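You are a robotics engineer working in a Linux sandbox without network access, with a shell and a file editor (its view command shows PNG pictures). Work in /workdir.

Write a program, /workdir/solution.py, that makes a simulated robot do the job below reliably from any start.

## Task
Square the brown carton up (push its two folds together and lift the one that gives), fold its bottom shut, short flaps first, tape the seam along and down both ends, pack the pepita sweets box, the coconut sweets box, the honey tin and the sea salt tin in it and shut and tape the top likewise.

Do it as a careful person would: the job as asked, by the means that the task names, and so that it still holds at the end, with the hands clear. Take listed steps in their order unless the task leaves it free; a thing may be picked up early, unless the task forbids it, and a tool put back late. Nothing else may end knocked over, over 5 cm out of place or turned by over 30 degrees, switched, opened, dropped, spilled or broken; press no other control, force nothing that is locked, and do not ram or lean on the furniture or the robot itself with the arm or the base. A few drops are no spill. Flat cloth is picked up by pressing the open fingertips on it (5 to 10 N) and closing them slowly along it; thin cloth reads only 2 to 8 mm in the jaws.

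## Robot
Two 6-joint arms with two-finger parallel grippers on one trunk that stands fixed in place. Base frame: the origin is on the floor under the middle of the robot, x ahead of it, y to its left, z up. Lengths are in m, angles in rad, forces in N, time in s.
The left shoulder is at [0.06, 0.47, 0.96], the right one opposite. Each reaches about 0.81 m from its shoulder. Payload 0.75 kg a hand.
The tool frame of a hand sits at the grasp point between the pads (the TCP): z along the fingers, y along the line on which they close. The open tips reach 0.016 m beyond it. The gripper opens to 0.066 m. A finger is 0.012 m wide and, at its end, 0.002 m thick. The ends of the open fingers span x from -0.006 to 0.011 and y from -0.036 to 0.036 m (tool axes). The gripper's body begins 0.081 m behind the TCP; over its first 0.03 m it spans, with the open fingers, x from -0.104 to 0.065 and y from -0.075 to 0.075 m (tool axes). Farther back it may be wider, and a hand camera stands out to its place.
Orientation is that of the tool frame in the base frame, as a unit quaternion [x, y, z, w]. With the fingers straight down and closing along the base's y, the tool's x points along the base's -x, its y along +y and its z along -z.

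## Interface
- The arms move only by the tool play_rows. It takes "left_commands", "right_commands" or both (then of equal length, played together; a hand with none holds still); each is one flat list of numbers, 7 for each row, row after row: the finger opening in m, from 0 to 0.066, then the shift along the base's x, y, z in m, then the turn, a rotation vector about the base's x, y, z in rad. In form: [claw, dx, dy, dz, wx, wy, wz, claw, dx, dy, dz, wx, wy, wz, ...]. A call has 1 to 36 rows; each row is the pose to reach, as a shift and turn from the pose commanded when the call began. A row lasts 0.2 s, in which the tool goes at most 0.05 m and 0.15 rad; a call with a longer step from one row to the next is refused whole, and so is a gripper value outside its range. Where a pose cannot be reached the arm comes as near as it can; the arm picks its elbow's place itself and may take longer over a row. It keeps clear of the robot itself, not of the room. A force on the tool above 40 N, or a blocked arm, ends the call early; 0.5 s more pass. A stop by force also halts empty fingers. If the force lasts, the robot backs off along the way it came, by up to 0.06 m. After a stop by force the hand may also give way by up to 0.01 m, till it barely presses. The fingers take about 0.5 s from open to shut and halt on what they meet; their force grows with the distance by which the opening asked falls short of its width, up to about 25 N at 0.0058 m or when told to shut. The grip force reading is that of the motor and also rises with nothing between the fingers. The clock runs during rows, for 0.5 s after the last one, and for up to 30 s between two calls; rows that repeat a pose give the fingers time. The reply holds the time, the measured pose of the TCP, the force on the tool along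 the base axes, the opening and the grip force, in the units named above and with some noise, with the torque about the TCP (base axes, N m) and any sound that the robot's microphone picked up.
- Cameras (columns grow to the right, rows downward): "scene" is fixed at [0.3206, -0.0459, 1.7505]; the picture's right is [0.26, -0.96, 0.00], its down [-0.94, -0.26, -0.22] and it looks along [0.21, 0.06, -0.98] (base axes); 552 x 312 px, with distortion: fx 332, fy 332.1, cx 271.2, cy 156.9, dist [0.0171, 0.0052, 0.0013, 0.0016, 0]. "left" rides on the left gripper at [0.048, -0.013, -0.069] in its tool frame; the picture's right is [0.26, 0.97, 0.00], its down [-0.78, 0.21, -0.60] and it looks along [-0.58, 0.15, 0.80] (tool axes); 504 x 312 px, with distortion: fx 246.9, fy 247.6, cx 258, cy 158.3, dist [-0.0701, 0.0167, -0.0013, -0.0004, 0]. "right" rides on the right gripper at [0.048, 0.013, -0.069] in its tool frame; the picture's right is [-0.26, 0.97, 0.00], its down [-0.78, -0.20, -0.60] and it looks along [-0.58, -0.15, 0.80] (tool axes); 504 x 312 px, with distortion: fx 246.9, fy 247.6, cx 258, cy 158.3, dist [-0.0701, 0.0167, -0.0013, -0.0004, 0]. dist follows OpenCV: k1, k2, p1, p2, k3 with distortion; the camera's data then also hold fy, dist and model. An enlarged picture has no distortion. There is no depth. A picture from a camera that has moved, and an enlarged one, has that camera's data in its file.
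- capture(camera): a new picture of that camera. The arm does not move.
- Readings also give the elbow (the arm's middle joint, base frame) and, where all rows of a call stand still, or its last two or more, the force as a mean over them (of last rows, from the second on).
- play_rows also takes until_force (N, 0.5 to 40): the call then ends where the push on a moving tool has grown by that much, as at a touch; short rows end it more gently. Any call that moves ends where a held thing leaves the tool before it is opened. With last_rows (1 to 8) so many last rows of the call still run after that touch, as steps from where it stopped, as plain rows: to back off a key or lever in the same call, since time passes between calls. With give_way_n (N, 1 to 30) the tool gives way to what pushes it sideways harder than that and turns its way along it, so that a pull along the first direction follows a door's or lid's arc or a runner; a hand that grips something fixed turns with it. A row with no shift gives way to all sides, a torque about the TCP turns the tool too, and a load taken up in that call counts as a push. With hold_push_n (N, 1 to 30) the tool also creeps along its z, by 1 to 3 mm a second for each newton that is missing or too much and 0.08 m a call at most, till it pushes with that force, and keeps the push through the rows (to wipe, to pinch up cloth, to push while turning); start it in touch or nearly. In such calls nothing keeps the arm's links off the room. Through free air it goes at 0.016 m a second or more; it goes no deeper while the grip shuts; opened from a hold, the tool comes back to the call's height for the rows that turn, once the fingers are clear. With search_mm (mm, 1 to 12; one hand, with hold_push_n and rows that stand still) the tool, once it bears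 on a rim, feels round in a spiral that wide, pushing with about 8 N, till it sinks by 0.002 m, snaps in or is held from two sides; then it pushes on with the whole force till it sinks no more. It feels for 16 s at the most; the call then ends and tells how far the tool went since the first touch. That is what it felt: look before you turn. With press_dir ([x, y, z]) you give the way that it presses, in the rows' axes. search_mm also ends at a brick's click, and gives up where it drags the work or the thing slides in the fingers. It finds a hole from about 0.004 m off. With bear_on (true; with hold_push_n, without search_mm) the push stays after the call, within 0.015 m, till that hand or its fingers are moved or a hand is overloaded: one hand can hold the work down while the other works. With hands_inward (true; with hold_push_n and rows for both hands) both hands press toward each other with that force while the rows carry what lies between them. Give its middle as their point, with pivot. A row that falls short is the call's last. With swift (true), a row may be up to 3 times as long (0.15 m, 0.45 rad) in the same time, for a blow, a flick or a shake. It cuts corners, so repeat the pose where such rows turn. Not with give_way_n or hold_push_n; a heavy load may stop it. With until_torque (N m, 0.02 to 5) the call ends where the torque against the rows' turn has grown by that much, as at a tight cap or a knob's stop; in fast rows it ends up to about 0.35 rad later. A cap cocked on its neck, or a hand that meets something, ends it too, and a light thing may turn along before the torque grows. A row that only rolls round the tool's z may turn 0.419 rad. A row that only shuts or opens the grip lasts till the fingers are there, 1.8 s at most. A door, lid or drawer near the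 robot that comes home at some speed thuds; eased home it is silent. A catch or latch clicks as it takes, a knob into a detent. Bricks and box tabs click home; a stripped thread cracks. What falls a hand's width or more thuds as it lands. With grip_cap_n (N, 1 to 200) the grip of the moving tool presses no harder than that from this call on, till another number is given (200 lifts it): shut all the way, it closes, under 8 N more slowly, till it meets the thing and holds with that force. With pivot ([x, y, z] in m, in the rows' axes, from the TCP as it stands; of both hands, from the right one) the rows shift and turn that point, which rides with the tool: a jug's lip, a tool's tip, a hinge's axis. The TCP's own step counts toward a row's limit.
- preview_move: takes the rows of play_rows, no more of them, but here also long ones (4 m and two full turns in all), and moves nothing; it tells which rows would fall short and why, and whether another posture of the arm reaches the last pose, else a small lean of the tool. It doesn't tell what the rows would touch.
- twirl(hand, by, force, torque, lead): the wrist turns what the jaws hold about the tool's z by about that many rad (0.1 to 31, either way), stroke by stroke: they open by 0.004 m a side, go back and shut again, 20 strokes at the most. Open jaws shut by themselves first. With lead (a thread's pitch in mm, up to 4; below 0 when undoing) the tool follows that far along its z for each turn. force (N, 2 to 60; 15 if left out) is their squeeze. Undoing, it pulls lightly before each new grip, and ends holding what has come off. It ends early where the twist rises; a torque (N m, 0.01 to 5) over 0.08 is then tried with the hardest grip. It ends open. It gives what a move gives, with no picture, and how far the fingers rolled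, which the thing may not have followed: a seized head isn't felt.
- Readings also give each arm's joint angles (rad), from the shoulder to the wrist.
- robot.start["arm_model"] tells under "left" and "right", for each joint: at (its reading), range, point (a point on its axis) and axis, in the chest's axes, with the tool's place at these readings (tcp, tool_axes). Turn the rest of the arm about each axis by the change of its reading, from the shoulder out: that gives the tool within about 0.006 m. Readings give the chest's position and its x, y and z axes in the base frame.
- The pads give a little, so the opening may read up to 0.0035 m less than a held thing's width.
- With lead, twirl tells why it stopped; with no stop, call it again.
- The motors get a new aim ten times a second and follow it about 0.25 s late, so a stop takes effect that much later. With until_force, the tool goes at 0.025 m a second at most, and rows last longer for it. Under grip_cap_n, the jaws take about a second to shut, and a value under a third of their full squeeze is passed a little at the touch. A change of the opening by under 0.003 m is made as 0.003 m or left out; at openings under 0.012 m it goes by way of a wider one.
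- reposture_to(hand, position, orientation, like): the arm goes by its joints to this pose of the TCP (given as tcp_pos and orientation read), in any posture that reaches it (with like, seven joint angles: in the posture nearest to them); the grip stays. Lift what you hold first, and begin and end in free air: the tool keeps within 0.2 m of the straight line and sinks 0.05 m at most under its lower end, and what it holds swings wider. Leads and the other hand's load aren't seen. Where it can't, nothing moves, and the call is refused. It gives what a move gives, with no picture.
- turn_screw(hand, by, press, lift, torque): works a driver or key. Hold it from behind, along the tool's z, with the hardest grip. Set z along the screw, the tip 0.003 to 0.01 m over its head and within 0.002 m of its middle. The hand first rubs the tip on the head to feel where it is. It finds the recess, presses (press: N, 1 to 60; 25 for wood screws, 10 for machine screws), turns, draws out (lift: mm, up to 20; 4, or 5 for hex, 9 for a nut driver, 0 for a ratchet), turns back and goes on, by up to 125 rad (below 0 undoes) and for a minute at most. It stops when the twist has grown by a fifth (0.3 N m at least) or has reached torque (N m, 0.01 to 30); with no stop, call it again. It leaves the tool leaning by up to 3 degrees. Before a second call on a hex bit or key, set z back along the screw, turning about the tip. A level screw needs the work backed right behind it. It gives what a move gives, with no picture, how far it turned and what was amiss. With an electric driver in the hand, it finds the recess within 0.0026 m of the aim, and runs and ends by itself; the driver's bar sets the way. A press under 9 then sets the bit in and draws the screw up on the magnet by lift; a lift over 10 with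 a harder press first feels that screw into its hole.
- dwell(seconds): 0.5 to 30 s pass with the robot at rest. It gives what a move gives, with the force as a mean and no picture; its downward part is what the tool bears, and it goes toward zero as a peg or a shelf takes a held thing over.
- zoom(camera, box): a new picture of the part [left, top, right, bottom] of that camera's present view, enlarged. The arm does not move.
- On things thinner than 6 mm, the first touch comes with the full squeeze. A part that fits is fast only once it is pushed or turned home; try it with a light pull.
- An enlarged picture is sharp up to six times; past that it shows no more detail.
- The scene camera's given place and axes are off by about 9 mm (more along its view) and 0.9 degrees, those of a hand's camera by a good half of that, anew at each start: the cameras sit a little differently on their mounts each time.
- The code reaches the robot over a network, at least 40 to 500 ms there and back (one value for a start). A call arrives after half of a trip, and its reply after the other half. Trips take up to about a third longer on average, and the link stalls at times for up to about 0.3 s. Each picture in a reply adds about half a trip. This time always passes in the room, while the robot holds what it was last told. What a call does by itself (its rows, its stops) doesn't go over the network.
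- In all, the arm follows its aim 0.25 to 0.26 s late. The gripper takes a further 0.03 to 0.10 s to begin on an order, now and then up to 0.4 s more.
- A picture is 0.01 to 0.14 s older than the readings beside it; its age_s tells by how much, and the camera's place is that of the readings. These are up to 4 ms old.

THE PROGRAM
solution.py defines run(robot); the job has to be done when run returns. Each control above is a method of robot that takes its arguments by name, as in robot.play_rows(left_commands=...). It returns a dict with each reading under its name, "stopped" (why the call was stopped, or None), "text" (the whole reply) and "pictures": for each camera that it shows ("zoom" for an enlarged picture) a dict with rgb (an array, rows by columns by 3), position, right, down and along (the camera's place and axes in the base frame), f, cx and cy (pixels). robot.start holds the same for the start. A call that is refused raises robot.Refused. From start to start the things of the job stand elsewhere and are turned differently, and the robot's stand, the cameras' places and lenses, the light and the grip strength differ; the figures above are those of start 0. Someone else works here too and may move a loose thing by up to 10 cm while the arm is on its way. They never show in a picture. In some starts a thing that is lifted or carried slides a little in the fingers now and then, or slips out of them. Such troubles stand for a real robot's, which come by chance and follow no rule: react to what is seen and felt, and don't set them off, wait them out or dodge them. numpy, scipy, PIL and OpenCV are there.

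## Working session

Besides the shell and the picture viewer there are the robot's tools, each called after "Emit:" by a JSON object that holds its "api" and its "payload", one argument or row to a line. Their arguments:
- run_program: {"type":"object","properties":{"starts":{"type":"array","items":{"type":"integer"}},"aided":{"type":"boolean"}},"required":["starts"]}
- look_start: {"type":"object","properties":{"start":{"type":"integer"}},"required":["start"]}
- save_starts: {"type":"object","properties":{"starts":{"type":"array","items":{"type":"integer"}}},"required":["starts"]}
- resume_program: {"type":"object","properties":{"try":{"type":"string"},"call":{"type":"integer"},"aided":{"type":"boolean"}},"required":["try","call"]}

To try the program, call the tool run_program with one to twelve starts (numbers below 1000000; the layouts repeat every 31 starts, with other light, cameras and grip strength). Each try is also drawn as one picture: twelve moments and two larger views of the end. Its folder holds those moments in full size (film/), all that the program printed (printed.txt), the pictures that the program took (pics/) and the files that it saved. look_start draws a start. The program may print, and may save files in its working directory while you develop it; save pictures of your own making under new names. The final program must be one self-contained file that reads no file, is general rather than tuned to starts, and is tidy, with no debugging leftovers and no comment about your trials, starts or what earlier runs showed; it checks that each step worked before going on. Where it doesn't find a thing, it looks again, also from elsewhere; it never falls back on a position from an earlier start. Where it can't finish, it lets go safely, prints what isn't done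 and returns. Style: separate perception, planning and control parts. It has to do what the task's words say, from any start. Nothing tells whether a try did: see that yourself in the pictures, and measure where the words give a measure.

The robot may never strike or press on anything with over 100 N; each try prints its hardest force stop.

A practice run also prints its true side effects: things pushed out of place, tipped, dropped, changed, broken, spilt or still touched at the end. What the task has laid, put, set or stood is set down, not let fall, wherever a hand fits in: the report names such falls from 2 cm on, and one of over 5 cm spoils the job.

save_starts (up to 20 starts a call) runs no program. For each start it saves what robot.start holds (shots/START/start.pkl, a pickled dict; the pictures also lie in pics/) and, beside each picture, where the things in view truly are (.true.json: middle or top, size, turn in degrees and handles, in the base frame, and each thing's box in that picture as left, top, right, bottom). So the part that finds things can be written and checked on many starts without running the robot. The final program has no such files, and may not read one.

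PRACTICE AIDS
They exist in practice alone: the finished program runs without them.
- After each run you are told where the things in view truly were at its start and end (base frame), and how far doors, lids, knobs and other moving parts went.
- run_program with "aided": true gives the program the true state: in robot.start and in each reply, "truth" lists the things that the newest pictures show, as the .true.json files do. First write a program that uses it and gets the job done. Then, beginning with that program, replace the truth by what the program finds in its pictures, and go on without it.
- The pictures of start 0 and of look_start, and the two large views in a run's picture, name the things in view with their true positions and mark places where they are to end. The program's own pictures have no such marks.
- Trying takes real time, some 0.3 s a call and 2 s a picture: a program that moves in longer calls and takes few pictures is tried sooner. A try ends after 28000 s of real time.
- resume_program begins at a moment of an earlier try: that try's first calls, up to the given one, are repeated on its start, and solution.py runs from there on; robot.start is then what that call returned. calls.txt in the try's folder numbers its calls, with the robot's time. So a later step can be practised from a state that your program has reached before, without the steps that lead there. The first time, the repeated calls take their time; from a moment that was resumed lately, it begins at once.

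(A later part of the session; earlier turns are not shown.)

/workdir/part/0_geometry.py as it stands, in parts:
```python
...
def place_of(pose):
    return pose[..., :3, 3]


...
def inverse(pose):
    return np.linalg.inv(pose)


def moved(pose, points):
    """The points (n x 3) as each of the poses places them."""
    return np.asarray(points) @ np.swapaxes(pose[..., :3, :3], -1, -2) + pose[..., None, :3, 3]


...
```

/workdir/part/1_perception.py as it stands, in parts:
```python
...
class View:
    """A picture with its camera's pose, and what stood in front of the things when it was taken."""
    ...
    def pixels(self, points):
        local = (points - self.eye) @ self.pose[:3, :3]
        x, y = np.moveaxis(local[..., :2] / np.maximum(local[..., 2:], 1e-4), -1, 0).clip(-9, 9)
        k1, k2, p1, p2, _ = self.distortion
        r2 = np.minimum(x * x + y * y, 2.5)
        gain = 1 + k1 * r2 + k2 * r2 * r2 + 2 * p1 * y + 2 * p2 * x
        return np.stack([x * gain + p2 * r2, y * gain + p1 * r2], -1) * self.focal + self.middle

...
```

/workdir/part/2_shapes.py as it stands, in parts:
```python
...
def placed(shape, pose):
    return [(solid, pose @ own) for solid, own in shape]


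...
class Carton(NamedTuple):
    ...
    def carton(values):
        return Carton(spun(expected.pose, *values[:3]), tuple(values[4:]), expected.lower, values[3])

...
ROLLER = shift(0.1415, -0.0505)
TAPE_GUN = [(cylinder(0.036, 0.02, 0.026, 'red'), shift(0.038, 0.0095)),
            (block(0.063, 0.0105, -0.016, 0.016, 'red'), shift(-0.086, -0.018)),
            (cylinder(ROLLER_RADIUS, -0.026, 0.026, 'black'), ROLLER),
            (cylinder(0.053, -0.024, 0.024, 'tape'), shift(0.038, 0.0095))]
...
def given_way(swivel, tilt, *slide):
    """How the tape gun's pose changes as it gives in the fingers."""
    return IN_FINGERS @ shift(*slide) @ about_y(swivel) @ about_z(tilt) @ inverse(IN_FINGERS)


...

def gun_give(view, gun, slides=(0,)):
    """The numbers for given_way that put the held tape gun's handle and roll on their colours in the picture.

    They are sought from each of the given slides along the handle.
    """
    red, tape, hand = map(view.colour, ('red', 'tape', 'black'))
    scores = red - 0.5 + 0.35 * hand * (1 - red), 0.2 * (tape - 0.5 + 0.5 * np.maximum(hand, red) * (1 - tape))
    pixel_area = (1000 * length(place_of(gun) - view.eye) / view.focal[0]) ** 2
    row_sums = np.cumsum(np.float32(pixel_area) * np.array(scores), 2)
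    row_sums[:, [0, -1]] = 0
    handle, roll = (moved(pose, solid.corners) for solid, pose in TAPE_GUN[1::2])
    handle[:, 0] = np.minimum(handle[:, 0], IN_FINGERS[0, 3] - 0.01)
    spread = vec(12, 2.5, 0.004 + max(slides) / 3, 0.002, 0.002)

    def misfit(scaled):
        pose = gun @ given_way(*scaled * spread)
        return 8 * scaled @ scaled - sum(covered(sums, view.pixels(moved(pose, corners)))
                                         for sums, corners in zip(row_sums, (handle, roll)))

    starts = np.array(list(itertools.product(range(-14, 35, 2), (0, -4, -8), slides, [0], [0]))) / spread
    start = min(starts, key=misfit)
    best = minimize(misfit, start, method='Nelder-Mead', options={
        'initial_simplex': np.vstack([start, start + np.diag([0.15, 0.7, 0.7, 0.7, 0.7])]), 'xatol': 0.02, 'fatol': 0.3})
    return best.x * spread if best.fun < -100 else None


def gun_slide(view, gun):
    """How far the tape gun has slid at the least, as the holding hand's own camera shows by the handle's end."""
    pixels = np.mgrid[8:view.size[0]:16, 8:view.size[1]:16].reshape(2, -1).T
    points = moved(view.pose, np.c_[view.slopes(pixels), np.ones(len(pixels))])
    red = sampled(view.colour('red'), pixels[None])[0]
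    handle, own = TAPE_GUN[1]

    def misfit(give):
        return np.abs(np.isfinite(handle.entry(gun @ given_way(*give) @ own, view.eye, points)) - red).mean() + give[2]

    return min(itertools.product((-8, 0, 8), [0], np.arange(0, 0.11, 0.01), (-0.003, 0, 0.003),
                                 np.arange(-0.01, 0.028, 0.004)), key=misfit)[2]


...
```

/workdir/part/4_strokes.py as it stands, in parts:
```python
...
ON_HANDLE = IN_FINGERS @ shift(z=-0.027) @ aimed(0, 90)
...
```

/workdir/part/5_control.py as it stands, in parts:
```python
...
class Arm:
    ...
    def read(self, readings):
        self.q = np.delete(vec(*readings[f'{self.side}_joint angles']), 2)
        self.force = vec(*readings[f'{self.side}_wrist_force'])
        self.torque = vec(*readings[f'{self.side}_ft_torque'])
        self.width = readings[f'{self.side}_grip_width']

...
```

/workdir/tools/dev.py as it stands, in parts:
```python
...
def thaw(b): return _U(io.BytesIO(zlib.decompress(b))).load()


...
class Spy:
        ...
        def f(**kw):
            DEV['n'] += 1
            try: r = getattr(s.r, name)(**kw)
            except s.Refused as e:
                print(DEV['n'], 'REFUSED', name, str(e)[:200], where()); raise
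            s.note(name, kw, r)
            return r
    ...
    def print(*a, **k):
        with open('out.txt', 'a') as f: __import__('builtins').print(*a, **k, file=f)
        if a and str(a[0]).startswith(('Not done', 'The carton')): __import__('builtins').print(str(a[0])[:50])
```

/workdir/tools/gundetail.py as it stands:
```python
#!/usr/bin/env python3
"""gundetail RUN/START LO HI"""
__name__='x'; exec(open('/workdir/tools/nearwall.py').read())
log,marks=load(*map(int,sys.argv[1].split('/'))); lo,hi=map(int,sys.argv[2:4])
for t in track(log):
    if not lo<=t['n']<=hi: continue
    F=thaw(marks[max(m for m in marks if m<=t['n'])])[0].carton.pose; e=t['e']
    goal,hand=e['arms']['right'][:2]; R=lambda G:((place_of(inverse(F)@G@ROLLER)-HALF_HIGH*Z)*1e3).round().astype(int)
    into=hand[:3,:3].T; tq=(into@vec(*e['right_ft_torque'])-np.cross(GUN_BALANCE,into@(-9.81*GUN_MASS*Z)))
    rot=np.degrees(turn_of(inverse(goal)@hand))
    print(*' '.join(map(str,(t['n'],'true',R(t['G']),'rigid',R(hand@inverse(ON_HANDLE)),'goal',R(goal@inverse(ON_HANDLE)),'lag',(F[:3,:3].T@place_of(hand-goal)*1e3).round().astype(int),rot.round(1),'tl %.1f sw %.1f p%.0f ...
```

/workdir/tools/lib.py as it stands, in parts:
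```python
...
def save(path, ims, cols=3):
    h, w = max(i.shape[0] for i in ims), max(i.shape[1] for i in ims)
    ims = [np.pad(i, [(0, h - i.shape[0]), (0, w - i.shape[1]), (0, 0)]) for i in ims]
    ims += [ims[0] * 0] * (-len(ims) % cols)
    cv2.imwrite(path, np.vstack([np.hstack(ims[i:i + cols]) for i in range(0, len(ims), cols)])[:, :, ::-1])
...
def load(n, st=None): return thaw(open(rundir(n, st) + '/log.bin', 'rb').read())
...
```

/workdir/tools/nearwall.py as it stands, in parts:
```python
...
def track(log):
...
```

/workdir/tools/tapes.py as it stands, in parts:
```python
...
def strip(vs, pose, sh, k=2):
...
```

```bash
cd /workdir; cut -c1-700 runs/086_start16/out.txt; python3 tools/nearwall.py 86/16; python3 tools/gundetail.py 85/10 318 392 | cut -c1-150 | awk 'NR%1==0' | sed -n '12,70p'
```

```text
286 held FBF=87 LW=87 [ 0  1 14] [ 1 -1  7] [ 0 -1 -2] [-1 -1 -1]
m43 f58 slide 0 -1 flat 24.0 [sw1.1 -1 [ 0 -1  1]] [sw3.1 -2 [ 2 -3  0]] 5.6/4 5.8/5r 6.3/5r | [sw2.4 -1 [0 1 2]] 8.8/1r 8.6/2r 9.2/3rr | 8.9/4 8.6/4r 9.1/4r 8.9/4r | lag -10 [sw-0.6 -1 [2 0 1]] 5.1/-1r 6.2/-5r 5.2/-6 [sw-5.7 -0 [-1  0  1]] [sw-4.0 -0 [-1  0  2]] 6.6/-5 6.0/-6 [sw-6.9 -0 [-1  0  1]] 7.1/-4 6.6/-6 | 6.3/-6 5.2/-7S 396 SETBACK the strip of tape is not whole tape_seam:2258

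calls 396 t 619.6
86/16 346 last -94 wall -124 air z-11 p24  | -15r -16 -22r -21 -21 -23 -21 -35 -37 | y 17 12 2
331 true [117 2 -54] rigid [80 -29 -42] goal [74 -27 -43] lag [1 -1 2] [-0.1 -0.2 -1.4] tl 10.6 sw 9.4 p81 push [-5 0] f [1 -3 -3] tq -0.90
332 true [116 5 -48] rigid [77 -27 -38] goal [73 -26 -31] lag [3 1 -7] [0.1 -0.4 -0.2] tl 11.2 sw 9.6 p77 push [-5 0] f [8 1 -6] tq -0.81 rip
333 true [117 5 -44] rigid [75 -26 -34] goal [71 -26 -26] lag [3 1 -8] [-0. -0.3 -0.4] tl 12.0 sw 9.6 p77 push [-5 0] f [6 1 -6] tq -0.88
334 true [114 5 -42] rigid [74 -27 -32] goal [70 -27 -24] lag [2 1 -8] [-0.1 -0.3 -0.6] tl 11.2 sw 9.6 p77 push [-5 0] f [6 1 -7] tq -0.89
335 true [116 3 -21] rigid [72 -29 -17] goal [70 -27 -9] lag [3 0 -8] [0. -0.5 0. ] tl 12.3 sw 9.9 p69 push [-5 0] f [9 2 -5] tq -0.81 rip
336 true [116 4 -21] rigid [72 -27 -16] goal [70 -26 -9] lag [2 0 -7] [-0.1 -0.5 -0.2] tl 12.0 sw 9.9 p69 push [-5 0] f [6 -1 -5] tq -0.73
337 true [115 5 -20] rigid [73 -26 -15] goal [70 -26 -10] lag [2 0 -5] [-0.2 -0.3 -0.5] tl 11.7 sw 9.7 p69 push [-5 0] f [6 0 -6] tq -0.63
338 true [116 8 -20] rigid [72 -25 -16] goal [70 -26 -11] lag [1 1 -5] [-0.2 -0.2 -0.5] tl 12.2 sw 10.3 p68 push [-5 0] f [8 2 -4] tq -0.88
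339 true [127 12 -15] rigid [128 -30 -3] goal [131 -29 -2] lag [-1 0 -1] [-0. -0.2 0.7] tl -1.8 sw 12.6 p67 push [0 0] f [-4 -1 -4] tq 0.05
340 true [127 13 1] rigid [129 -30 13] goal [131 -28 19] lag [2 -1 -6] [0.2 -0.4 0.9] tl -2.3 sw 12.7 p65 push [0 0] f [4 2 -5] tq 0.05
341 true [121 15 19] rigid [119 -27 32] goal [119 -27 38] lag [2 1 -6] [0.1 -0.3 0.5] tl -1.8 sw 12.6 p58 push [0 0] f [3 2 -4] tq 0.03
342 true [89 15 28] rigid [85 -26 40] goal [86 -28 44] lag [1 2 -3] [0.2 -0.1 0.4] tl -1.7 sw 12.4 p44 push [0 0] f [3 1 -5] tq 0.03
343 true [87 14 26] rigid [84 -26 38] goal [86 -29 37] lag [-2 2 1] [0.2 0.3 -0.1] tl -2.0 sw 12.1 p43 push [0 0] f [0 0 -3] tq 0.02
345 true [92 -3 16] rigid [87 -42 30] goal [87 -43 35] lag [1 1 -4] [0.2 0.1 0.5] tl -2.1 sw 12.2 p43 push [0 0] f [3 1 -5] tq 0.03
346 true [93 -3 13] rigid [85 -43 25] goal [86 -42 30] lag [0 0 -4] [0.2 -0.5 0.4] tl -1.3 sw 12.8 p42 push [0 -8] f [0 0 0] tq -0.44 rip
347 true [92 -1 12] rigid [80 -40 21] goal [79 -40 21] lag [1 1 -1] [0. -0.2 -0.4] tl 0.3 sw 12.1 p42 push [0 -8] f [1 0 3] tq -0.80
348 true [92 -3 13] rigid [76 -40 18] goal [72 -40 17] lag [2 0 -2] [-0.1 -0.3 -0.8] tl 2.3 sw 11.7 p41 push [0 -8] f [2 1 2] tq -0.97
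349 true [88 -4 12] rigid [73 -41 18] goal [69 -39 16] lag [2 -1 1] [-0.5 -0.3 -0.8] tl 1.8 sw 11.7 p43 push [0 -8] f [2 0 2] tq -0.89
350 true [87 0 13] rigid [70 -39 16] goal [67 -38 13] lag [0 0 1] [-0.2 -0. -0.9] tl 2.8 sw 12.1 p43 push [0 -8] f [-2 -2 3] tq -0.90
351 true [88 1 13] rigid [69 -36 16] goal [66 -39 11] lag [-1 2 3] [-0.1 0.5 -1.3] tl 3.1 sw 11.5 p43 push [0 -8] f [-1 0 5] tq -0.93
352 true [64 -6 13] rigid [42 -42 14] goal [38 -42 11] lag [2 -1 2] [-0.6 0.2 -1.1] tl 4.1 sw 11.4 p43 push [0 -8] f [2 1 1] tq -0.89 rip
353 true [61 -6 13] rigid [40 -42 14] goal [34 -40 10] lag [3 -2 3] [-0.7 -0. -1.3] tl 3.9 sw 11.6 p43 push [0 -8] f [2 1 3] tq -0.94
354 true [28 -3 14] rigid [ 4 -40 14] goal [ 0 -39 10] lag [2 -1 3] [-0.5 -0.1 -0.9] tl 4.8 sw 11.7 p43 push [0 -8] f [2 1 2] tq -0.83 rip
355 true [25 -2 13] rigid [ 2 -38 14] goal [ 0 -39 9] lag [0 0 3] [-0.2 0.2 -1.1] tl 4.5 sw 11.3 p43 push [0 -8] f [-1 -1 3] tq -0.87
356 true [24 -2 13] rigid [ 2 -37 12] goal [ 0 -40 7] lag [-1 1 4] [-0.1 0.6 -1. ] tl 4.6 sw 11.0 p44 push [0 -8] f [-2 -1 4] tq -0.98
357 true [24 -2 13] rigid [ 2 -36 13] goal [ 0 -40 7] lag [-1 2 4] [-0.1 0.6 -1.1] tl 4.6 sw 10.9 p44 push [0 -8] f [-2 -1 5] tq -0.91
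358 true [26 -2 14] rigid [ 1 -36 13] goal [ 0 -40 7] lag [-1 2 4] [-0.1 0.6 -0.9] tl 5.1 sw 10.9 p44 push [0 -8] f [-3 -2 4] tq -0.87
359 true [26 -2 12] rigid [ 4 -38 12] goal [ 2 -42 6] lag [-1 1 4] [-0.2 0.7 -1. ] tl 4.3 sw 11.4 p43 push [0 -8] f [0 1 5] tq -0.95
360 true [-2 -9 13] rigid [-26 -43 10] goal [-33 -43 6] lag [4 0 2] [-0.8 0. -1.3] tl 5.3 sw 11.1 p41 push [0 -8] f [2 1 3] tq -0.86
361 true [-8 -8 12] rigid [-33 -41 9] goal [-41 -40 5] lag [4 -2 2] [-0.6 0.1 -1.5] tl 5.3 sw 10.9 p42 push [0 -8] f [2 2 4] tq -0.98
362 true [-7 -8 20] rigid [-14 -42 33] goal [-14 -40 38] lag [2 0 -4] [0.3 -0.4 0.6] tl -1.8 sw 10.9 p40 push [0 0] f [1 0 -6] tq 0.07
363 true [25 -4 26] rigid [18 -41 39] goal [21 -39 42] lag [-1 -1 -2] [0.1 -0.2 0.5] tl -1.9 sw 11.3 p40 push [0 0] f [-2 -1 -4] tq 0.02
365 true [25 0 23] rigid [18 -36 35] goal [20 -35 39] lag [-1 0 -3] [0.4 -0.1 0.4] tl -1.3 sw 11.3 p41 push [0 0] f [-1 0 -4] tq 0.00
366 true [27 -2 14] rigid [17 -38 22] goal [20 -36 27] lag [-2 -1 -4] [0.3 -0.2 0.3] tl -0.1 sw 11.4 p40 push [0 -9] f [0 0 2] tq -0.56
367 true [28 -2 13] rigid [15 -36 19] goal [13 -35 18] lag [0 -1 -1] [-0.3 -0.1 -0.5] tl 1.2 sw 10.9 p40 push [0 -9] f [-1 0 4] tq -0.90
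368 true [27 -2 12] rigid [11 -37 16] goal [ 8 -35 15] lag [2 -1 -1] [-0.2 -0.4 -0.7] tl 2.1 sw 11.1 p40 push [0 -9] f [2 2 2] tq -0.98
369 true [24 -1 13] rigid [ 5 -36 16] goal [ 2 -34 12] lag [1 -1 2] [-0.3 -0.1 -0.7] tl 3.0 sw 10.9 p41 push [0 -9] f [2 1 1] tq -0.95
370 true [23 1 13] rigid [ 3 -31 14] goal [ 2 -35 10] lag [-2 2 2] [-0.1 0.8 -1.1] tl 3.6 sw 10.1 p41 push [0 -9] f [-2 -1 4] tq -0.93
371 true [23 1 12] rigid [ 1 -32 11] goal [ 1 -38 7] lag [-3 4 3] [0.1 0.8 -1. ] tl 4.6 sw 10.7 p42 push [0 -9] f [-1 0 4] tq -0.75
372 true [-3 -8 13] rigid [-26 -40 11] goal [-32 -41 7] lag [2 1 2] [-0.3 0.1 -1. ] tl 5.1 sw 10.3 p41 push [0 -9] f [3 1 3] tq -0.87 rip
373 true [-7 -7 14] rigid [-33 -39 10] goal [-39 -38 6] lag [3 -1 2] [-0.6 -0. -1.2] tl 5.7 sw 10.5 p41 push [0 -9] f [3 0 3] tq -0.98
374 true [-8 -7 14] rigid [-34 -38 9] goal [-41 -36 5] lag [3 -2 3] [-0.7 -0.2 -1.2] tl 6.3 sw 10.2 p41 push [0 -9] f [-1 -2 3] tq -0.99
375 true [-40 -3 14] rigid [-67 -36 9] goal [-73 -34 5] lag [2 -1 2] [-0.7 -0.1 -1.2] tl 6.3 sw 10.7 p41 push [0 -8] f [4 1 3] tq -0.94 snap, rip
376 true [-71 -6 13] rigid [-95 -36 9] goal [-102 -34 5] lag [3 -2 3] [-0.5 -0.1 -1.2] tl 5.5 sw 9.9 p42 push [0 -8] f [2 1 2] tq -0.84 rip
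377 true [-71 -6 13] rigid [-97 -36 10] goal [-104 -34 3] lag [4 -3 4] [-0.8 0.1 -1.4] tl 6.0 sw 9.9 p42 push [0 -8] f [2 -1 3] tq -0.97
379 true [-88 -2 12] rigid [-113 -33 9] goal [-120 -32 3] lag [4 -2 4] [-0.4 0.2 -1.1] tl 5.7 sw 10.2 p43 push [0 -8] f [1 0 3] tq -0.95 rip
380 true [-97 3 15] rigid [-104 -32 27] goal [-104 -32 30] lag [1 0 -2] [0. -0. 0.4] tl -1.6 sw 11.2 p40 push [0 0] f [1 2 -5] tq -0.01
381 true [-118 1 15] rigid [-127 -34 26] goal [-126 -32 30] lag [1 -1 -2] [0.6 -0.2 0.7] tl -1.8 sw 11.3 p31 push [0 0] f [1 0 -3] tq 0.01
382 true [-122 1 -9] rigid [-132 -32 1] goal [-128 -31 2] lag [-3 0 0] [0.3 -0.2 0.3] tl -2.0 sw 10.7 p24 push [0 0] f [1 0 -3] tq 0.01
383 true [-118 0 -14] rigid [-125 -30 -2] goal [-119 -32 0] lag [-6 1 -1] [0.9 0.4 0.3] tl -2.4 sw 10.1 p24 push [0 0] f [-3 -1 -3] tq 0.19
385 true [-117 -1 -13] rigid [-123 -22 0] goal [-117 -23 2] lag [-5 1 -1] [0.7 0.2 0.7] tl -2.5 sw 7.3 p24 push [0 0] f [-3 -2 -4] tq 0.14
386 true [-116 -14 -36] rigid [-108 -27 -4] goal [-108 -24 3] lag [2 -1 -3] [0.3 -0.6 1.2] tl -9.5 sw 5.1 p32 push [5 0] f [-5 -2 -3] tq 0.42 rip
387 true [-117 -10 -28] rigid [-107 -26 9] goal [-112 -21 14] lag [8 -2 -2] [-0.3 -1. 1.2] tl -11.0 sw 6.1 p32 push [5 0] f [-2 0 -7] tq 0.37
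388 true [-117 -9 -23] rigid [-107 -24 14] goal [-109 -19 20] lag [6 -2 -2] [-0.1 -0.9 1.5] tl -11.2 sw 5.5 p31 push [5 0] f [-4 -1 -5] tq 0.55
389 true [-117 -9 -34] rigid [-105 -23 3] goal [-109 -18 8] lag [5 -2 -4] [-0. -1. 0.6] tl -11.0 sw 5.5 p33 push [5 0] f [-4 -1 -3] tq 0.30
390 true [-117 -6 -34] rigid [-104 -22 5] goal [-106 -18 11] lag [5 -2 -3] [-0.1 -0.8 1.3] tl -11.8 sw 5.9 p33 push [5 0] f [-5 -1 -2] tq 0.62
391 true [-117 -7 -48] rigid [-102 -23 -10] goal [-105 -19 -7] lag [4 -2 -3] [-0.1 -0.9 0.5] tl -11.7 sw 6.0 p36 push [5 0] f [-4 -1 -3] tq 0.38
392 true [-116 -5 -49] rigid [-102 -22 -10] goal [-103 -19 -5] lag [4 -2 -2] [0. -0.6 1.2] tl -11.8 sw 6.3 p36 push [5 0] f [-5 -1 -3] tq 0.63 rip
```

```bash
cd /workdir; python3 tools/gundetail.py 86/16 343 385 | cut -c1-150; cat tools/tapes.py
```

```text
343 true [-42 10 15] rigid [-50 -5 15] goal [-56 -6 7] lag [2 -1 5] [-0.6 0.4 -1.5] tl 1.1 sw 3.6 p43 push [0 -8] f [3 2 3] tq -1.03 rip
344 true [-76 7 14] rigid [-83 -7 14] goal [-87 -7 7] lag [2 -1 5] [-0.5 0.1 -1.1] tl 0.7 sw 3.2 p43 push [0 -8] f [3 2 3] tq -1.01 rip
346 true [-84 7 14] rigid [-90 -5 15] goal [-96 -6 7] lag [2 -1 5] [-0.5 0.4 -1.3] tl 0.5 sw 2.9 p43 push [0 -8] f [2 1 4] tq -1.00 rip
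347 true [-102 10 18] rigid [-104 -2 21] goal [-103 -3 23] lag [0 0 -1] [0.3 0. 0.6] tl -0.8 sw 3.1 p41 push [0 0] f [2 1 -5] tq -0.01
348 true [-123 13 19] rigid [-125 0 22] goal [-123 -2 22] lag [-1 0 1] [-0.2 0.4 0.4] tl -1.0 sw 3.5 p31 push [0 0] f [1 -1 -4] tq -0.01
349 true [-124 9 -14] rigid [-127 -5 -11] goal [-125 -3 -7] lag [0 -1 -1] [0.4 -0.3 0.7] tl -0.8 sw 3.6 p24 push [0 0] f [1 1 -3] tq 0.01
350 true [-116 10 -14] rigid [-119 -3 -11] goal [-118 -1 -6] lag [0 -1 -4] [0.4 -0.2 0.6] tl -0.9 sw 3.4 p24 push [0 0] f [0 -1 -4] tq -0.03
352 true [-119 20 -10] rigid [-122 6 -8] goal [-121 8 -4] lag [0 -1 -4] [0.2 -0.3 0.4] tl -0.5 sw 3.5 p24 push [0 0] f [1 -2 -4] tq -0.08
353 true [-112 20 -14] rigid [-113 6 -8] goal [-112 9 -4] lag [1 -2 -3] [0.4 -0.3 0.8] tl -1.9 sw 3.5 p26 push [5 0] f [-6 0 -3] tq 0.43 rip
354 true [-113 18 -16] rigid [-113 6 -9] goal [-112 9 -1] lag [2 -1 -4] [0.6 -0.6 1.4] tl -2.1 sw 3.1 p26 push [5 0] f [-5 -1 -4] tq 0.54
355 true [-112 18 -21] rigid [-112 6 -14] goal [-112 10 -9] lag [2 -2 -4] [0.3 -0.7 0.7] tl -2.1 sw 3.3 p29 push [5 0] f [-6 -1 -3] tq 0.38 rip
356 true [-111 15 -20] rigid [-111 8 -13] goal [-110 11 -7] lag [1 -1 -3] [0.4 -0.3 1.2] tl -2.2 sw 1.7 p28 push [5 0] f [-7 -2 -2] tq 0.55
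357 true [-111 16 -20] rigid [-109 9 -10] goal [-108 10 -5] lag [2 0 -1] [0. -0.2 1.2] tl -3.2 sw 1.7 p28 push [5 0] f [-5 1 -4] tq 0.58
358 true [-112 8 -22] rigid [-107 6 -10] goal [-107 8 -4] lag [2 0 -3] [0.3 -0.4 1.2] tl -4.0 sw -0.0 p28 push [5 0] f [-5 2 -3] tq 0.49
359 true [-110 5 -21] rigid [-106 7 -7] goal [-104 9 1] lag [0 -1 -4] [0.5 -0.3 1.6] tl -4.3 sw -0.8 p27 push [5 0] f [-5 1 -5] tq 0.69
360 true [-111 6 -34] rigid [-105 7 -21] goal [-103 9 -16] lag [-1 -1 -3] [0.2 -0.1 0.8] tl -4.5 sw -0.9 p31 push [5 0] f [-7 -2 -4] tq 0.47
361 true [-111 5 -36] rigid [-105 7 -23] goal [-101 8 -16] lag [-1 -1 -3] [0.5 0.1 1.5] tl -4.6 sw -1.1 p30 push [5 0] f [-6 -1 -2] tq 0.62
362 true [-135 6 -49] rigid [-126 9 -34] goal [-125 8 -32] lag [-1 0 -1] [0.1 0.1 0.3] tl -5.1 sw -1.1 p36 push [0 0] f [2 1 -6] tq -0.08
363 true [-132 4 -32] rigid [-126 7 -18] goal [-125 7 -15] lag [0 0 -1] [0. 0. 0.5] tl -4.8 sw -1.1 p32 push [0 0] f [0 2 -5] tq -0.00
365 true [-129 19 -34] rigid [-122 20 -20] goal [-123 23 -17] lag [2 -1 -3] [0.1 -0.6 0.5] tl -4.5 sw -0.5 p32 push [0 0] f [-1 -1 -4] tq -0.04
367 true [-132 19 -32] rigid [-127 21 -19] goal [-124 21 -16] lag [-1 0 -2] [0.1 0.3 0.5] tl -4.4 sw -0.9 p32 push [0 0] f [0 0 -5] tq -0.04
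368 true [-111 10 -35] rigid [-104 12 -20] goal [-111 19 -16] lag [9 -3 -2] [-0.3 -1.3 0.5] tl -5.2 sw -1.1 p33 push [6 0] f [-3 -2 -3] tq 0.23
369 true [-110 14 -23] rigid [-103 16 -8] goal [-108 23 -2] lag [7 -3 -3] [-0.1 -1.3 1.2] tl -4.8 sw -1.2 p31 push [6 0] f [-3 0 -5] tq 0.52
370 true [-110 15 -18] rigid [-104 20 -4] goal [-105 25 2] lag [4 -3 -2] [-0. -0.8 1.4] tl -4.8 sw -1.6 p29 push [6 0] f [-5 -2 -4] tq 0.58
371 true [-109 16 -18] rigid [-103 23 -3] goal [-103 24 2] lag [2 -1 0] [0.1 -0.2 1.5] tl -4.8 sw -2.2 p28 push [6 0] f [-6 -1 -3] tq 0.75
372 true [-111 14 -37] rigid [-103 20 -21] goal [-102 21 -18] lag [1 -1 -1] [0.2 -0.4 0.9] tl -5.2 sw -2.1 p32 push [6 0] f [-6 -1 -2] tq 0.49
373 true [-110 14 -38] rigid [-103 21 -22] goal [-100 21 -18] lag [-1 0 0] [0. 0.1 1.5] tl -5.2 sw -2.5 p31 push [6 0] f [-6 1 -2] tq 0.73
374 true [-135 12 -53] rigid [-125 20 -38] goal [-124 19 -36] lag [0 0 -1] [0.1 0.1 0.4] tl -5.4 sw -2.6 p37 push [0 0] f [1 1 -7] tq -0.04 rip
375 true [-132 14 -36] rigid [-124 18 -21] goal [-124 18 -17] lag [1 1 -1] [-0. -0.2 0.6] tl -5.1 sw -1.6 p33 push [0 0] f [2 2 -6] tq -0.02
377 true [-130 19 -36] rigid [-123 25 -20] goal [-123 27 -16] lag [1 -1 -3] [0.3 -0.5 0.5] tl -5.1 sw -1.8 p32 push [0 0] f [-1 -1 -3] tq -0.06
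378 true [-109 16 -33] rigid [-102 21 -19] goal [-112 30 -15] lag [11 -3 -2] [-0.5 -1.7 0.7] tl -4.9 sw -1.8 p32 push [6 0] f [-4 -2 -4] tq 0.24
379 true [-108 23 -23] rigid [-103 28 -8] goal [-107 34 -2] lag [8 -3 -3] [-0.1 -1.1 1.4] tl -4.6 sw -1.8 p30 push [6 0] f [-3 -1 -6] tq 0.51
380 true [-110 24 -19] rigid [-103 30 -3] goal [-104 34 4] lag [4 -1 -2] [0.2 -0.8 1.7] tl -5.2 sw -2.1 p29 push [6 0] f [-5 0 -7] tq 0.82
381 true [-109 23 -38] rigid [-101 28 -22] goal [-103 32 -17] lag [4 -2 -3] [-0.1 -0.7 1. ] tl -5.1 sw -2.1 p33 push [6 0] f [-7 0 -3] tq 0.51
382 true [-109 24 -38] rigid [-101 29 -22] goal [-101 32 -15] lag [3 -2 -2] [0.1 -0.3 1.8] tl -5.3 sw -2.0 p32 push [6 0] f [-8 -2 -2] tq 0.82
383 true [-109 23 -49] rigid [-100 29 -33] goal [-100 31 -29] lag [1 -1 -2] [0.1 -0.2 0.9] tl -5.2 sw -2.1 p35 push [5 0] f [-5 -2 -2] tq 0.55
384 true [-110 23 -51] rigid [-101 29 -34] goal [-98 30 -29] lag [1 -1 -1] [0.3 0.1 1.5] tl -5.8 sw -2.4 p36 push [5 0] f [-7 -1 -2] tq 0.83
385 true [-110 20 -54] rigid [-97 27 -40] goal [-96 29 -35] lag [1 -2 -3] [0.1 -0.3 1. ] tl -5.4 sw -2.7 p50 push [5 0] f [-5 0 -6] tq 0.58 snap
#!/usr/bin/env python3
"""tapes RUN/START...: unrolled seam after each taping (near wall left, far wall right) -> /tmp/v.png"""
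exec(open('/workdir/tools/lib.py').read())
def strip(vs, pose, sh, k=2):
    s,y=np.meshgrid(np.arange(-205*k,205*k)/k/1e3,np.arange(36*k,-36*k,-1)/k/1e3); over=np.maximum(abs(s)-.103,0)
    P=moved(pose@sh,np.stack([s.clip(-.103,.103),y,HALF_HIGH+.002-over],-1).reshape(-1,3)); out=np.zeros(s.shape+(3,),np.uint8)
    for part,n in ((s<-.103,-X),(abs(s)<=.103,Z),(s>.103,X)):
        Q=P[part.ravel()][::97]
        def q(v): v.screens=[]; return v.sees(Q).mean()**3*(unit(v.eye-Q.mean(0))@pose[:3,:3]@n)*v.focal[0]/length(v.eye-Q.mean(0))
        v=max(vs,key=q)
        if q(v)>60:
            px=v.pixels(P).reshape(*s.shape,2).astype(np.float32); im=cv2.remap(v.rgb,px[...,0],px[...,1],cv2.INTER_LINEAR)[part].astype(float)
            out[part]=np.clip(im*(np.array([160,125,90])/np.median(im,0)),0,255)
    for d in (0,20,40,60,80):
        for g in (-1,1): out[:10,(205+g*(103+d))*k]=255
    return out
ims=[]
for a in sys.argv[1:]:
    r,st=map(int,a.split('/')); log,marks=load(r,st); V=views(r,st)
    tags={e['n']:e['tags'] for e in log if 'tags' in e}
    for n,t in tags.items():
        if not any('tape its' in x or x in('sealed','turn it over') for x in t): continue
        c=thaw(marks[n])[0].carton
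        vs=[v for m,v in V.items() if n-26<m<n+6 and ('sees_tape' in v.entry['where'] or 'find_carton' in v.entry['where']) and (m<=n and ('turn_over' in v.entry['where'])==('turn it over' in t))]
        if not vs: continue
        im=strip(vs,c.pose,c.shear); cv2.putText(im,a+' '+t[0][-6:],(640,60),0,.6,(255,255,255),1); ims.append(im)
save('/tmp/v.png',ims,2)
```

```bash
cd /workdir; cat > /tmp/ge3.py <<'E'
exec(open('/workdir/tools/lib.py').read())
D=pickle.load(open('/tmp/ge.pkl','rb')); ims=[]
want={(84,16):(352,1245,330),(84,10):(368,343),(83,13):(373,),(83,11):(355,),(83,15):(351,),(84,9):(430,)}
print([(r,s,n) for r,s,n,*_ in D if s==16])
for r,s,n,d,h,G,C in D:
    if n not in want.get((r,s),()): continue
    v=View.__new__(View); v.__dict__=d; im=v.rgb.copy()
    for sol,p in placed(TAPE_GUN,G):
        hull=cv2.convexHull(v.pixels(moved(p,sol.corners)).astype(np.float32))[:,0]
        for q in hull: cv2.circle(im,tuple(int(round(x)) for x in q),1,(0,255,255),-1)
    cv2.putText(im,'%d/%d %d'%(r,s,n),(5,15),0,.5,(255,255,0),1); ims.append(im)
save('/tmp/v.png',ims,3)
E
python3 /tmp/ge3.py
```

```text
[(84, 16, 312), (84, 16, 318), (84, 16, 331), (84, 16, 352), (84, 16, 431), (84, 16, 437), (84, 16, 451), (84, 16, 471), (84, 16, 970), (84, 16, 976), (84, 16, 989), (84, 16, 1010), (84, 16, 1092), (84, 16, 1098), (84, 16, 1111), (84, 16, 1131), (84, 16, 1205), (84, 16, 1211), (84, 16, 1225), (84, 16, 1245), (84, 16, 1255), (84, 16, 1257), (84, 16, 1259)]
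```

View /tmp/v.png

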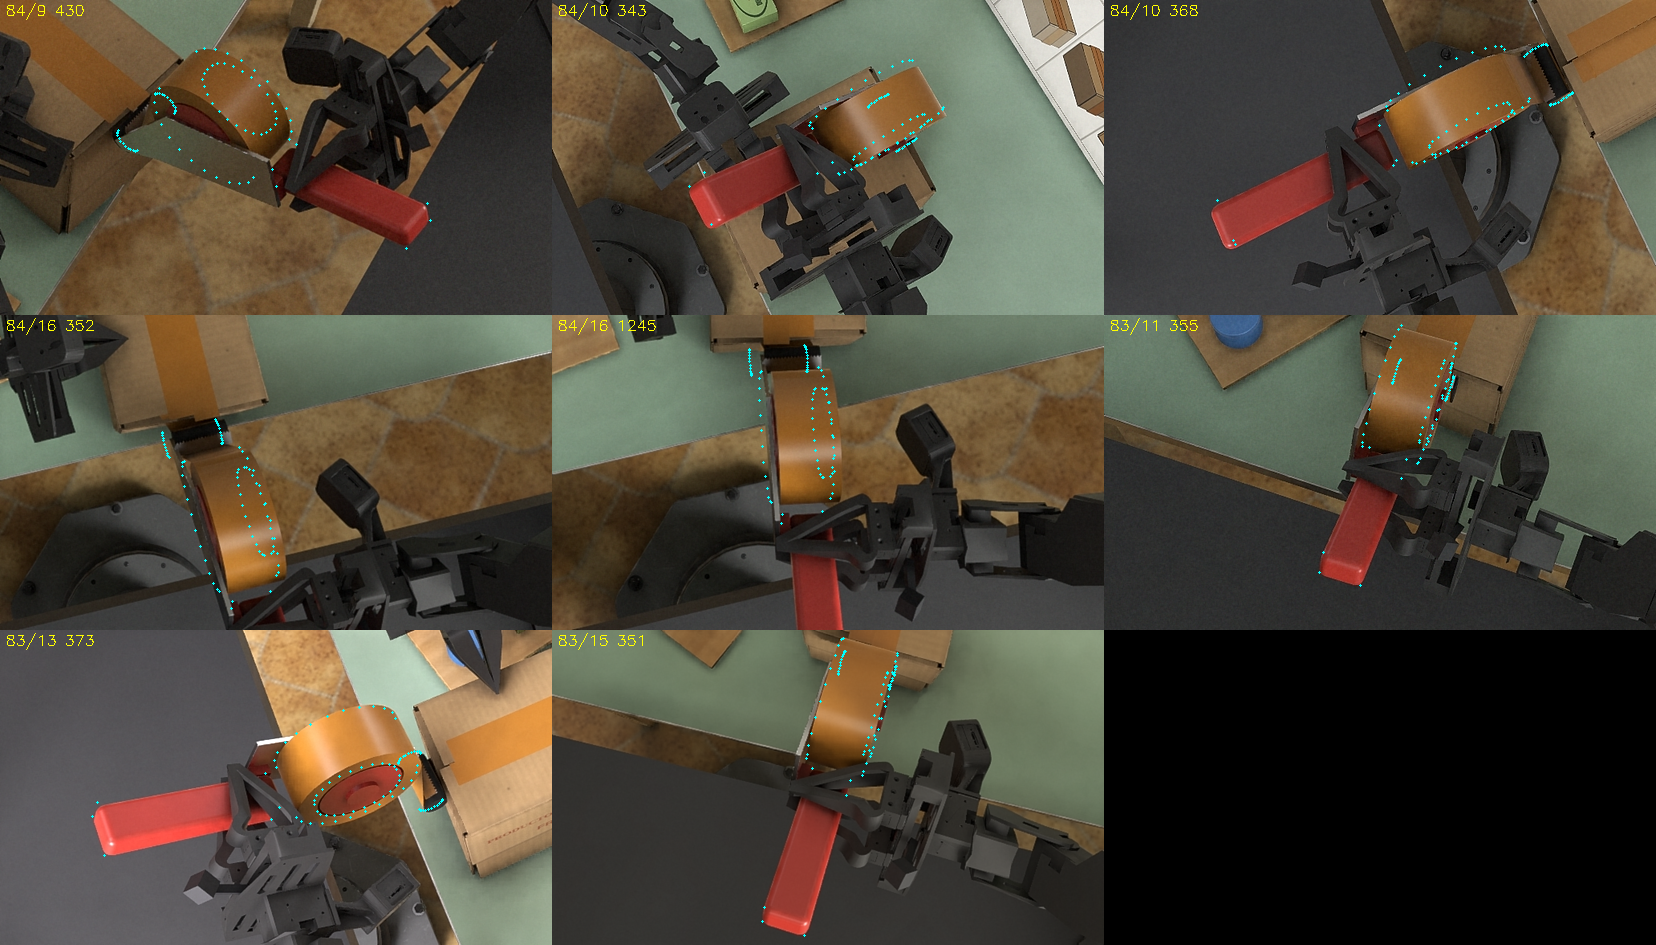

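```bash
cd /workdir; cat > /tmp/ge2.py <<'E'
exec(open('/workdir/tools/lib.py').read())
D=pickle.load(open('/tmp/ge.pkl','rb')); data=[]
for r,s,n,d,h,G,C in D:
    v=View.__new__(View); v.__dict__=d; data.append((r,s,n,v,h,G,C))
src=open('/workdir/part/2_shapes.py').read(); src=src[src.index('def gun_give'):src.index('def gun_slide')]
def test(tag,*subs,show=False):
    t=src
    for a,b in subs: assert a in t; t=t.replace(a,b)
    exec(t,globals()); E=[]
    for r,s,n,v,h,G,C in data:
        gun=h@inverse(ON_HANDLE); g=gun_give(v,gun)
        if g is None: continue
        e=place_of(inverse(C)@(gun@given_way(*g)-G)@ROLLER)*1e3
        E.append([place_of(inverse(C)@G@ROLLER)[0],*e,s])
    E=np.array(E); near=E[:,0]<-0.05; far=E[:,0]>0.11
    print(tag,len(E),'rms y %.1f'%np.sqrt((E[:,2]**2).mean()),*['| '+' '.join('%3.0f'%E[m&(E[:,4]==s),2].mean() for s in (9,10,11,13,15,16)) for m in (far,~far&~near,near)],flush=True)
test('now')
test('z4',('0.002, 0.002)','0.002, 0.004)'))
test('z8',('0.002, 0.002)','0.002, 0.008)'))
test('z4 r.1',('0.002, 0.002)','0.002, 0.004)'),('0.2 * (tape','0.1 * (tape'))
test('z4 r.4',('0.002, 0.002)','0.002, 0.004)'),('0.2 * (tape','0.4 * (tape'))
test('z8 r.4',('0.002, 0.002)','0.002, 0.008)'),('0.2 * (tape','0.4 * (tape'))
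E
python3 /tmp/ge2.py 2>&1 | grep -v -i warn
```

```text
now 96 rms y 6.5 |   2  -1  -3  -7   3 -12 |   4  -0  -3   2   1 -14 |   3   0   1  -2   0 -11
z4 96 rms y 7.9 |  -1  -1  -3 -14   3 -14 |   4  -0  -3   1  -2 -17 |   3  -1   0  -3   0 -11
z8 96 rms y 8.5 |  -1  -1  -3 -16   3 -15 |   5  -1  -3   1   1 -18 |   3  -1   0  -3   1 -11
z4 r.1 96 rms y 6.0 |   9  -3  -2 -14   4  -1 |   6  -2  -3  -4   1 -12 |   2  -1  -1  -4  -0  -5
z4 r.4 96 rms y 9.9 | -10   1  -3  -1   3 -20 |  -3   1  -4   7   1 -21 |   2  -1   1  -2   1 -13
z8 r.4 96 rms y 10.4 | -13   1  -3  -1   3 -22 |  -9   1  -4   7   1 -21 |   2  -1   1  -3   1 -12
```

```bash
cd /workdir; cat > /tmp/lag.py <<'E'
__name__='x'; exec(open('/workdir/tools/nearwall.py').read())
for d in sorted(glob.glob('/workdir/runs/08[0-4]_*')):
    r,s=int(d.split('/')[-1][:3]),int(d.split('start')[1]); log,marks=load(r,s); tr=track(log); out=[]
    for i in range(len(tr)-2):
        t=tr[i]
        if t['push'][2]<-3 and not tr[i+1]['push'].any():
            F=thaw(marks[max(m for m in marks if m<=t['n'])])[0].carton.pose; R=lambda t:place_of(inverse(F)@t['G']@ROLLER)*1e3-[0,0,53.5]
            if R(t)[0]>-62: continue
            on=[R(u) for u in tr[i:i+22] if u['push'][0]>3 and R(u)[2]<-6]
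            if on: out.append('%.0f(w%.0f z%.0f)'%(R(t)[0]-(np.median([o[0] for o in on])+12),np.median([o[0] for o in on]),on[0][2]))
    print(r,s,*out)
E
python3 /tmp/lag.py
```

```text
80 1
81 1 19(w-114 z-19)
82 10 31(w-116 z-23)
82 4 34(w-114 z-27) 24(w-112 z-20)
82 6 21(w-119 z-18) 18(w-118 z-13)
82 8 31(w-119 z-26) 25(w-117 z-23)
83 10 30(w-117 z-23) 27(w-117 z-22)
83 11 29(w-117 z-22) 25(w-115 z-20)
83 13 28(w-121 z-16) 15(w-121 z-21)
83 15 22(w-119 z-15)
84 10 26(w-117 z-31) 38(w-117 z-35) 30(w-119 z-30) 29(w-118 z-29) 33(w-119 z-32)
84 16 9(w-112 z-14) 21(w-115 z-15) 12(w-116 z-10)
84 17
84 9 23(w-119 z-29)
```

```bash
cd /workdir; python3 - <<'E'
import glob,re
for d in sorted(glob.glob('runs/08[1-6]_*')):
    for l in open(d+'/out.txt'):
        if 'flat' not in l: continue
        p=l[l.index('flat'):].split('|')
        if len(p)>3: print(d[5:],'top',p[2].split()[-1],'| look',re.findall(r'\[sw.*?\]\]',p[1])[-1],'| wall',p[3].strip()[:95])
E
```

```text
084_start10 top 8.8/11r | look [sw6.8 -3 [3 0 3]] | wall [sw5.0 0 [4 0 4]] 5.2/-5Sr 5.8/-9 5.3/-10 [sw6.8 -3 [10 -1  3]] 6.4/-8 6.1/-9r
084_start10 top 8.4/11r | look [sw10.3 -4 [7 0 4]] | wall [sw11.0 -1 [13  0  3]] 5.3/-4 5.3/-9Sr 5.6/-10 [sw10.8 -0 [16  0  2]] 5.6/-10 5.6/-11
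084_start10 top 8.1/8r | look [sw6.8 -4 [3 0 3]] | wall [sw2.1 -0 [ 4 -1  4]] 5.1/-4Sr 5.1/-6 5.4/-9r
084_start10 top 8.5/11r | look [sw7.8 -4 [2 0 2]] | wall [sw5.4 0 [3 0 3]] [sw5.5 1 [3 0 3]] 5.1/-7 5.5/-8r 5.2/-11r
084_start10 top 8.2/10r | look [sw7.5 -4 [3 0 4]] | wall [sw7.8 -1 [ 6 -1  3]] 6.1/-6Sr 5.2/-7 5.2/-9 [sw9.4 -2 [11  0  2]] 6.4/-10 5.6/-10r
084_start16 top 8.5/7r | look [sw1.7 -1 [0 0 2]] | wall [sw-1.9 0 [-3  0  0]] -0.2/-13rr 359 SETBACK the roller does not bear on the carton attempt:197
084_start16 top 8.2/4r | look [sw2.6 -1 [0 1 2]] | wall [sw1.3 0 [0 0 0]] 5.9/-0r 5.4/-2r 5.2/-3r
084_start16 top 8.8/6r | look [sw1.5 -1 [0 0 2]] | wall [sw1.7 -3 [0 0 0]] -0.7/-9 1017 SETBACK the roller does not bear on the carton attempt:1976>sea
084_start16 top 8.2/7r | look [sw3.5 -2 [0 0 2]] | wall [sw3.8 -3 [1 0 2]] 0.4/-16rS 1138 SETBACK the roller does not bear on the carton attempt:1976>s
084_start16 top 8.4/5r | look [sw0.4 1 [0 0 2]] | wall [sw0.5 -0 [0 0 1]] 5.1/-1r 5.1/-2 6.7/-3 [sw-6.7 -8 [-2  1  3]] [sw-8.2 1 [0 0 3]] [sw-6.0 -4 [
084_start9 top 8.2/12r | look [sw6.2 -1 [ 4  0 -1]] | wall [sw4.9 -0 [7 1 0]] 4.4/-9r 5.7/-10r 5.6/-12r
085_start10 top 8.5/10r | look [sw13.3 -4 [4 0 2]] | wall lag -0 [sw9.8 -3 [6 0 4]] 5.3/-3r 5.7/-4 5.3/-5r
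086_start16 top 8.9/4r | look [sw2.4 -1 [0 1 2]] | wall lag -10 [sw-0.6 -1 [2 0 1]] 5.1/-1r 6.2/-5r 5.2/-6 [sw-5.7 -0 [-1  0  1]] [sw-4.0 -0 [-1  0  2]
```

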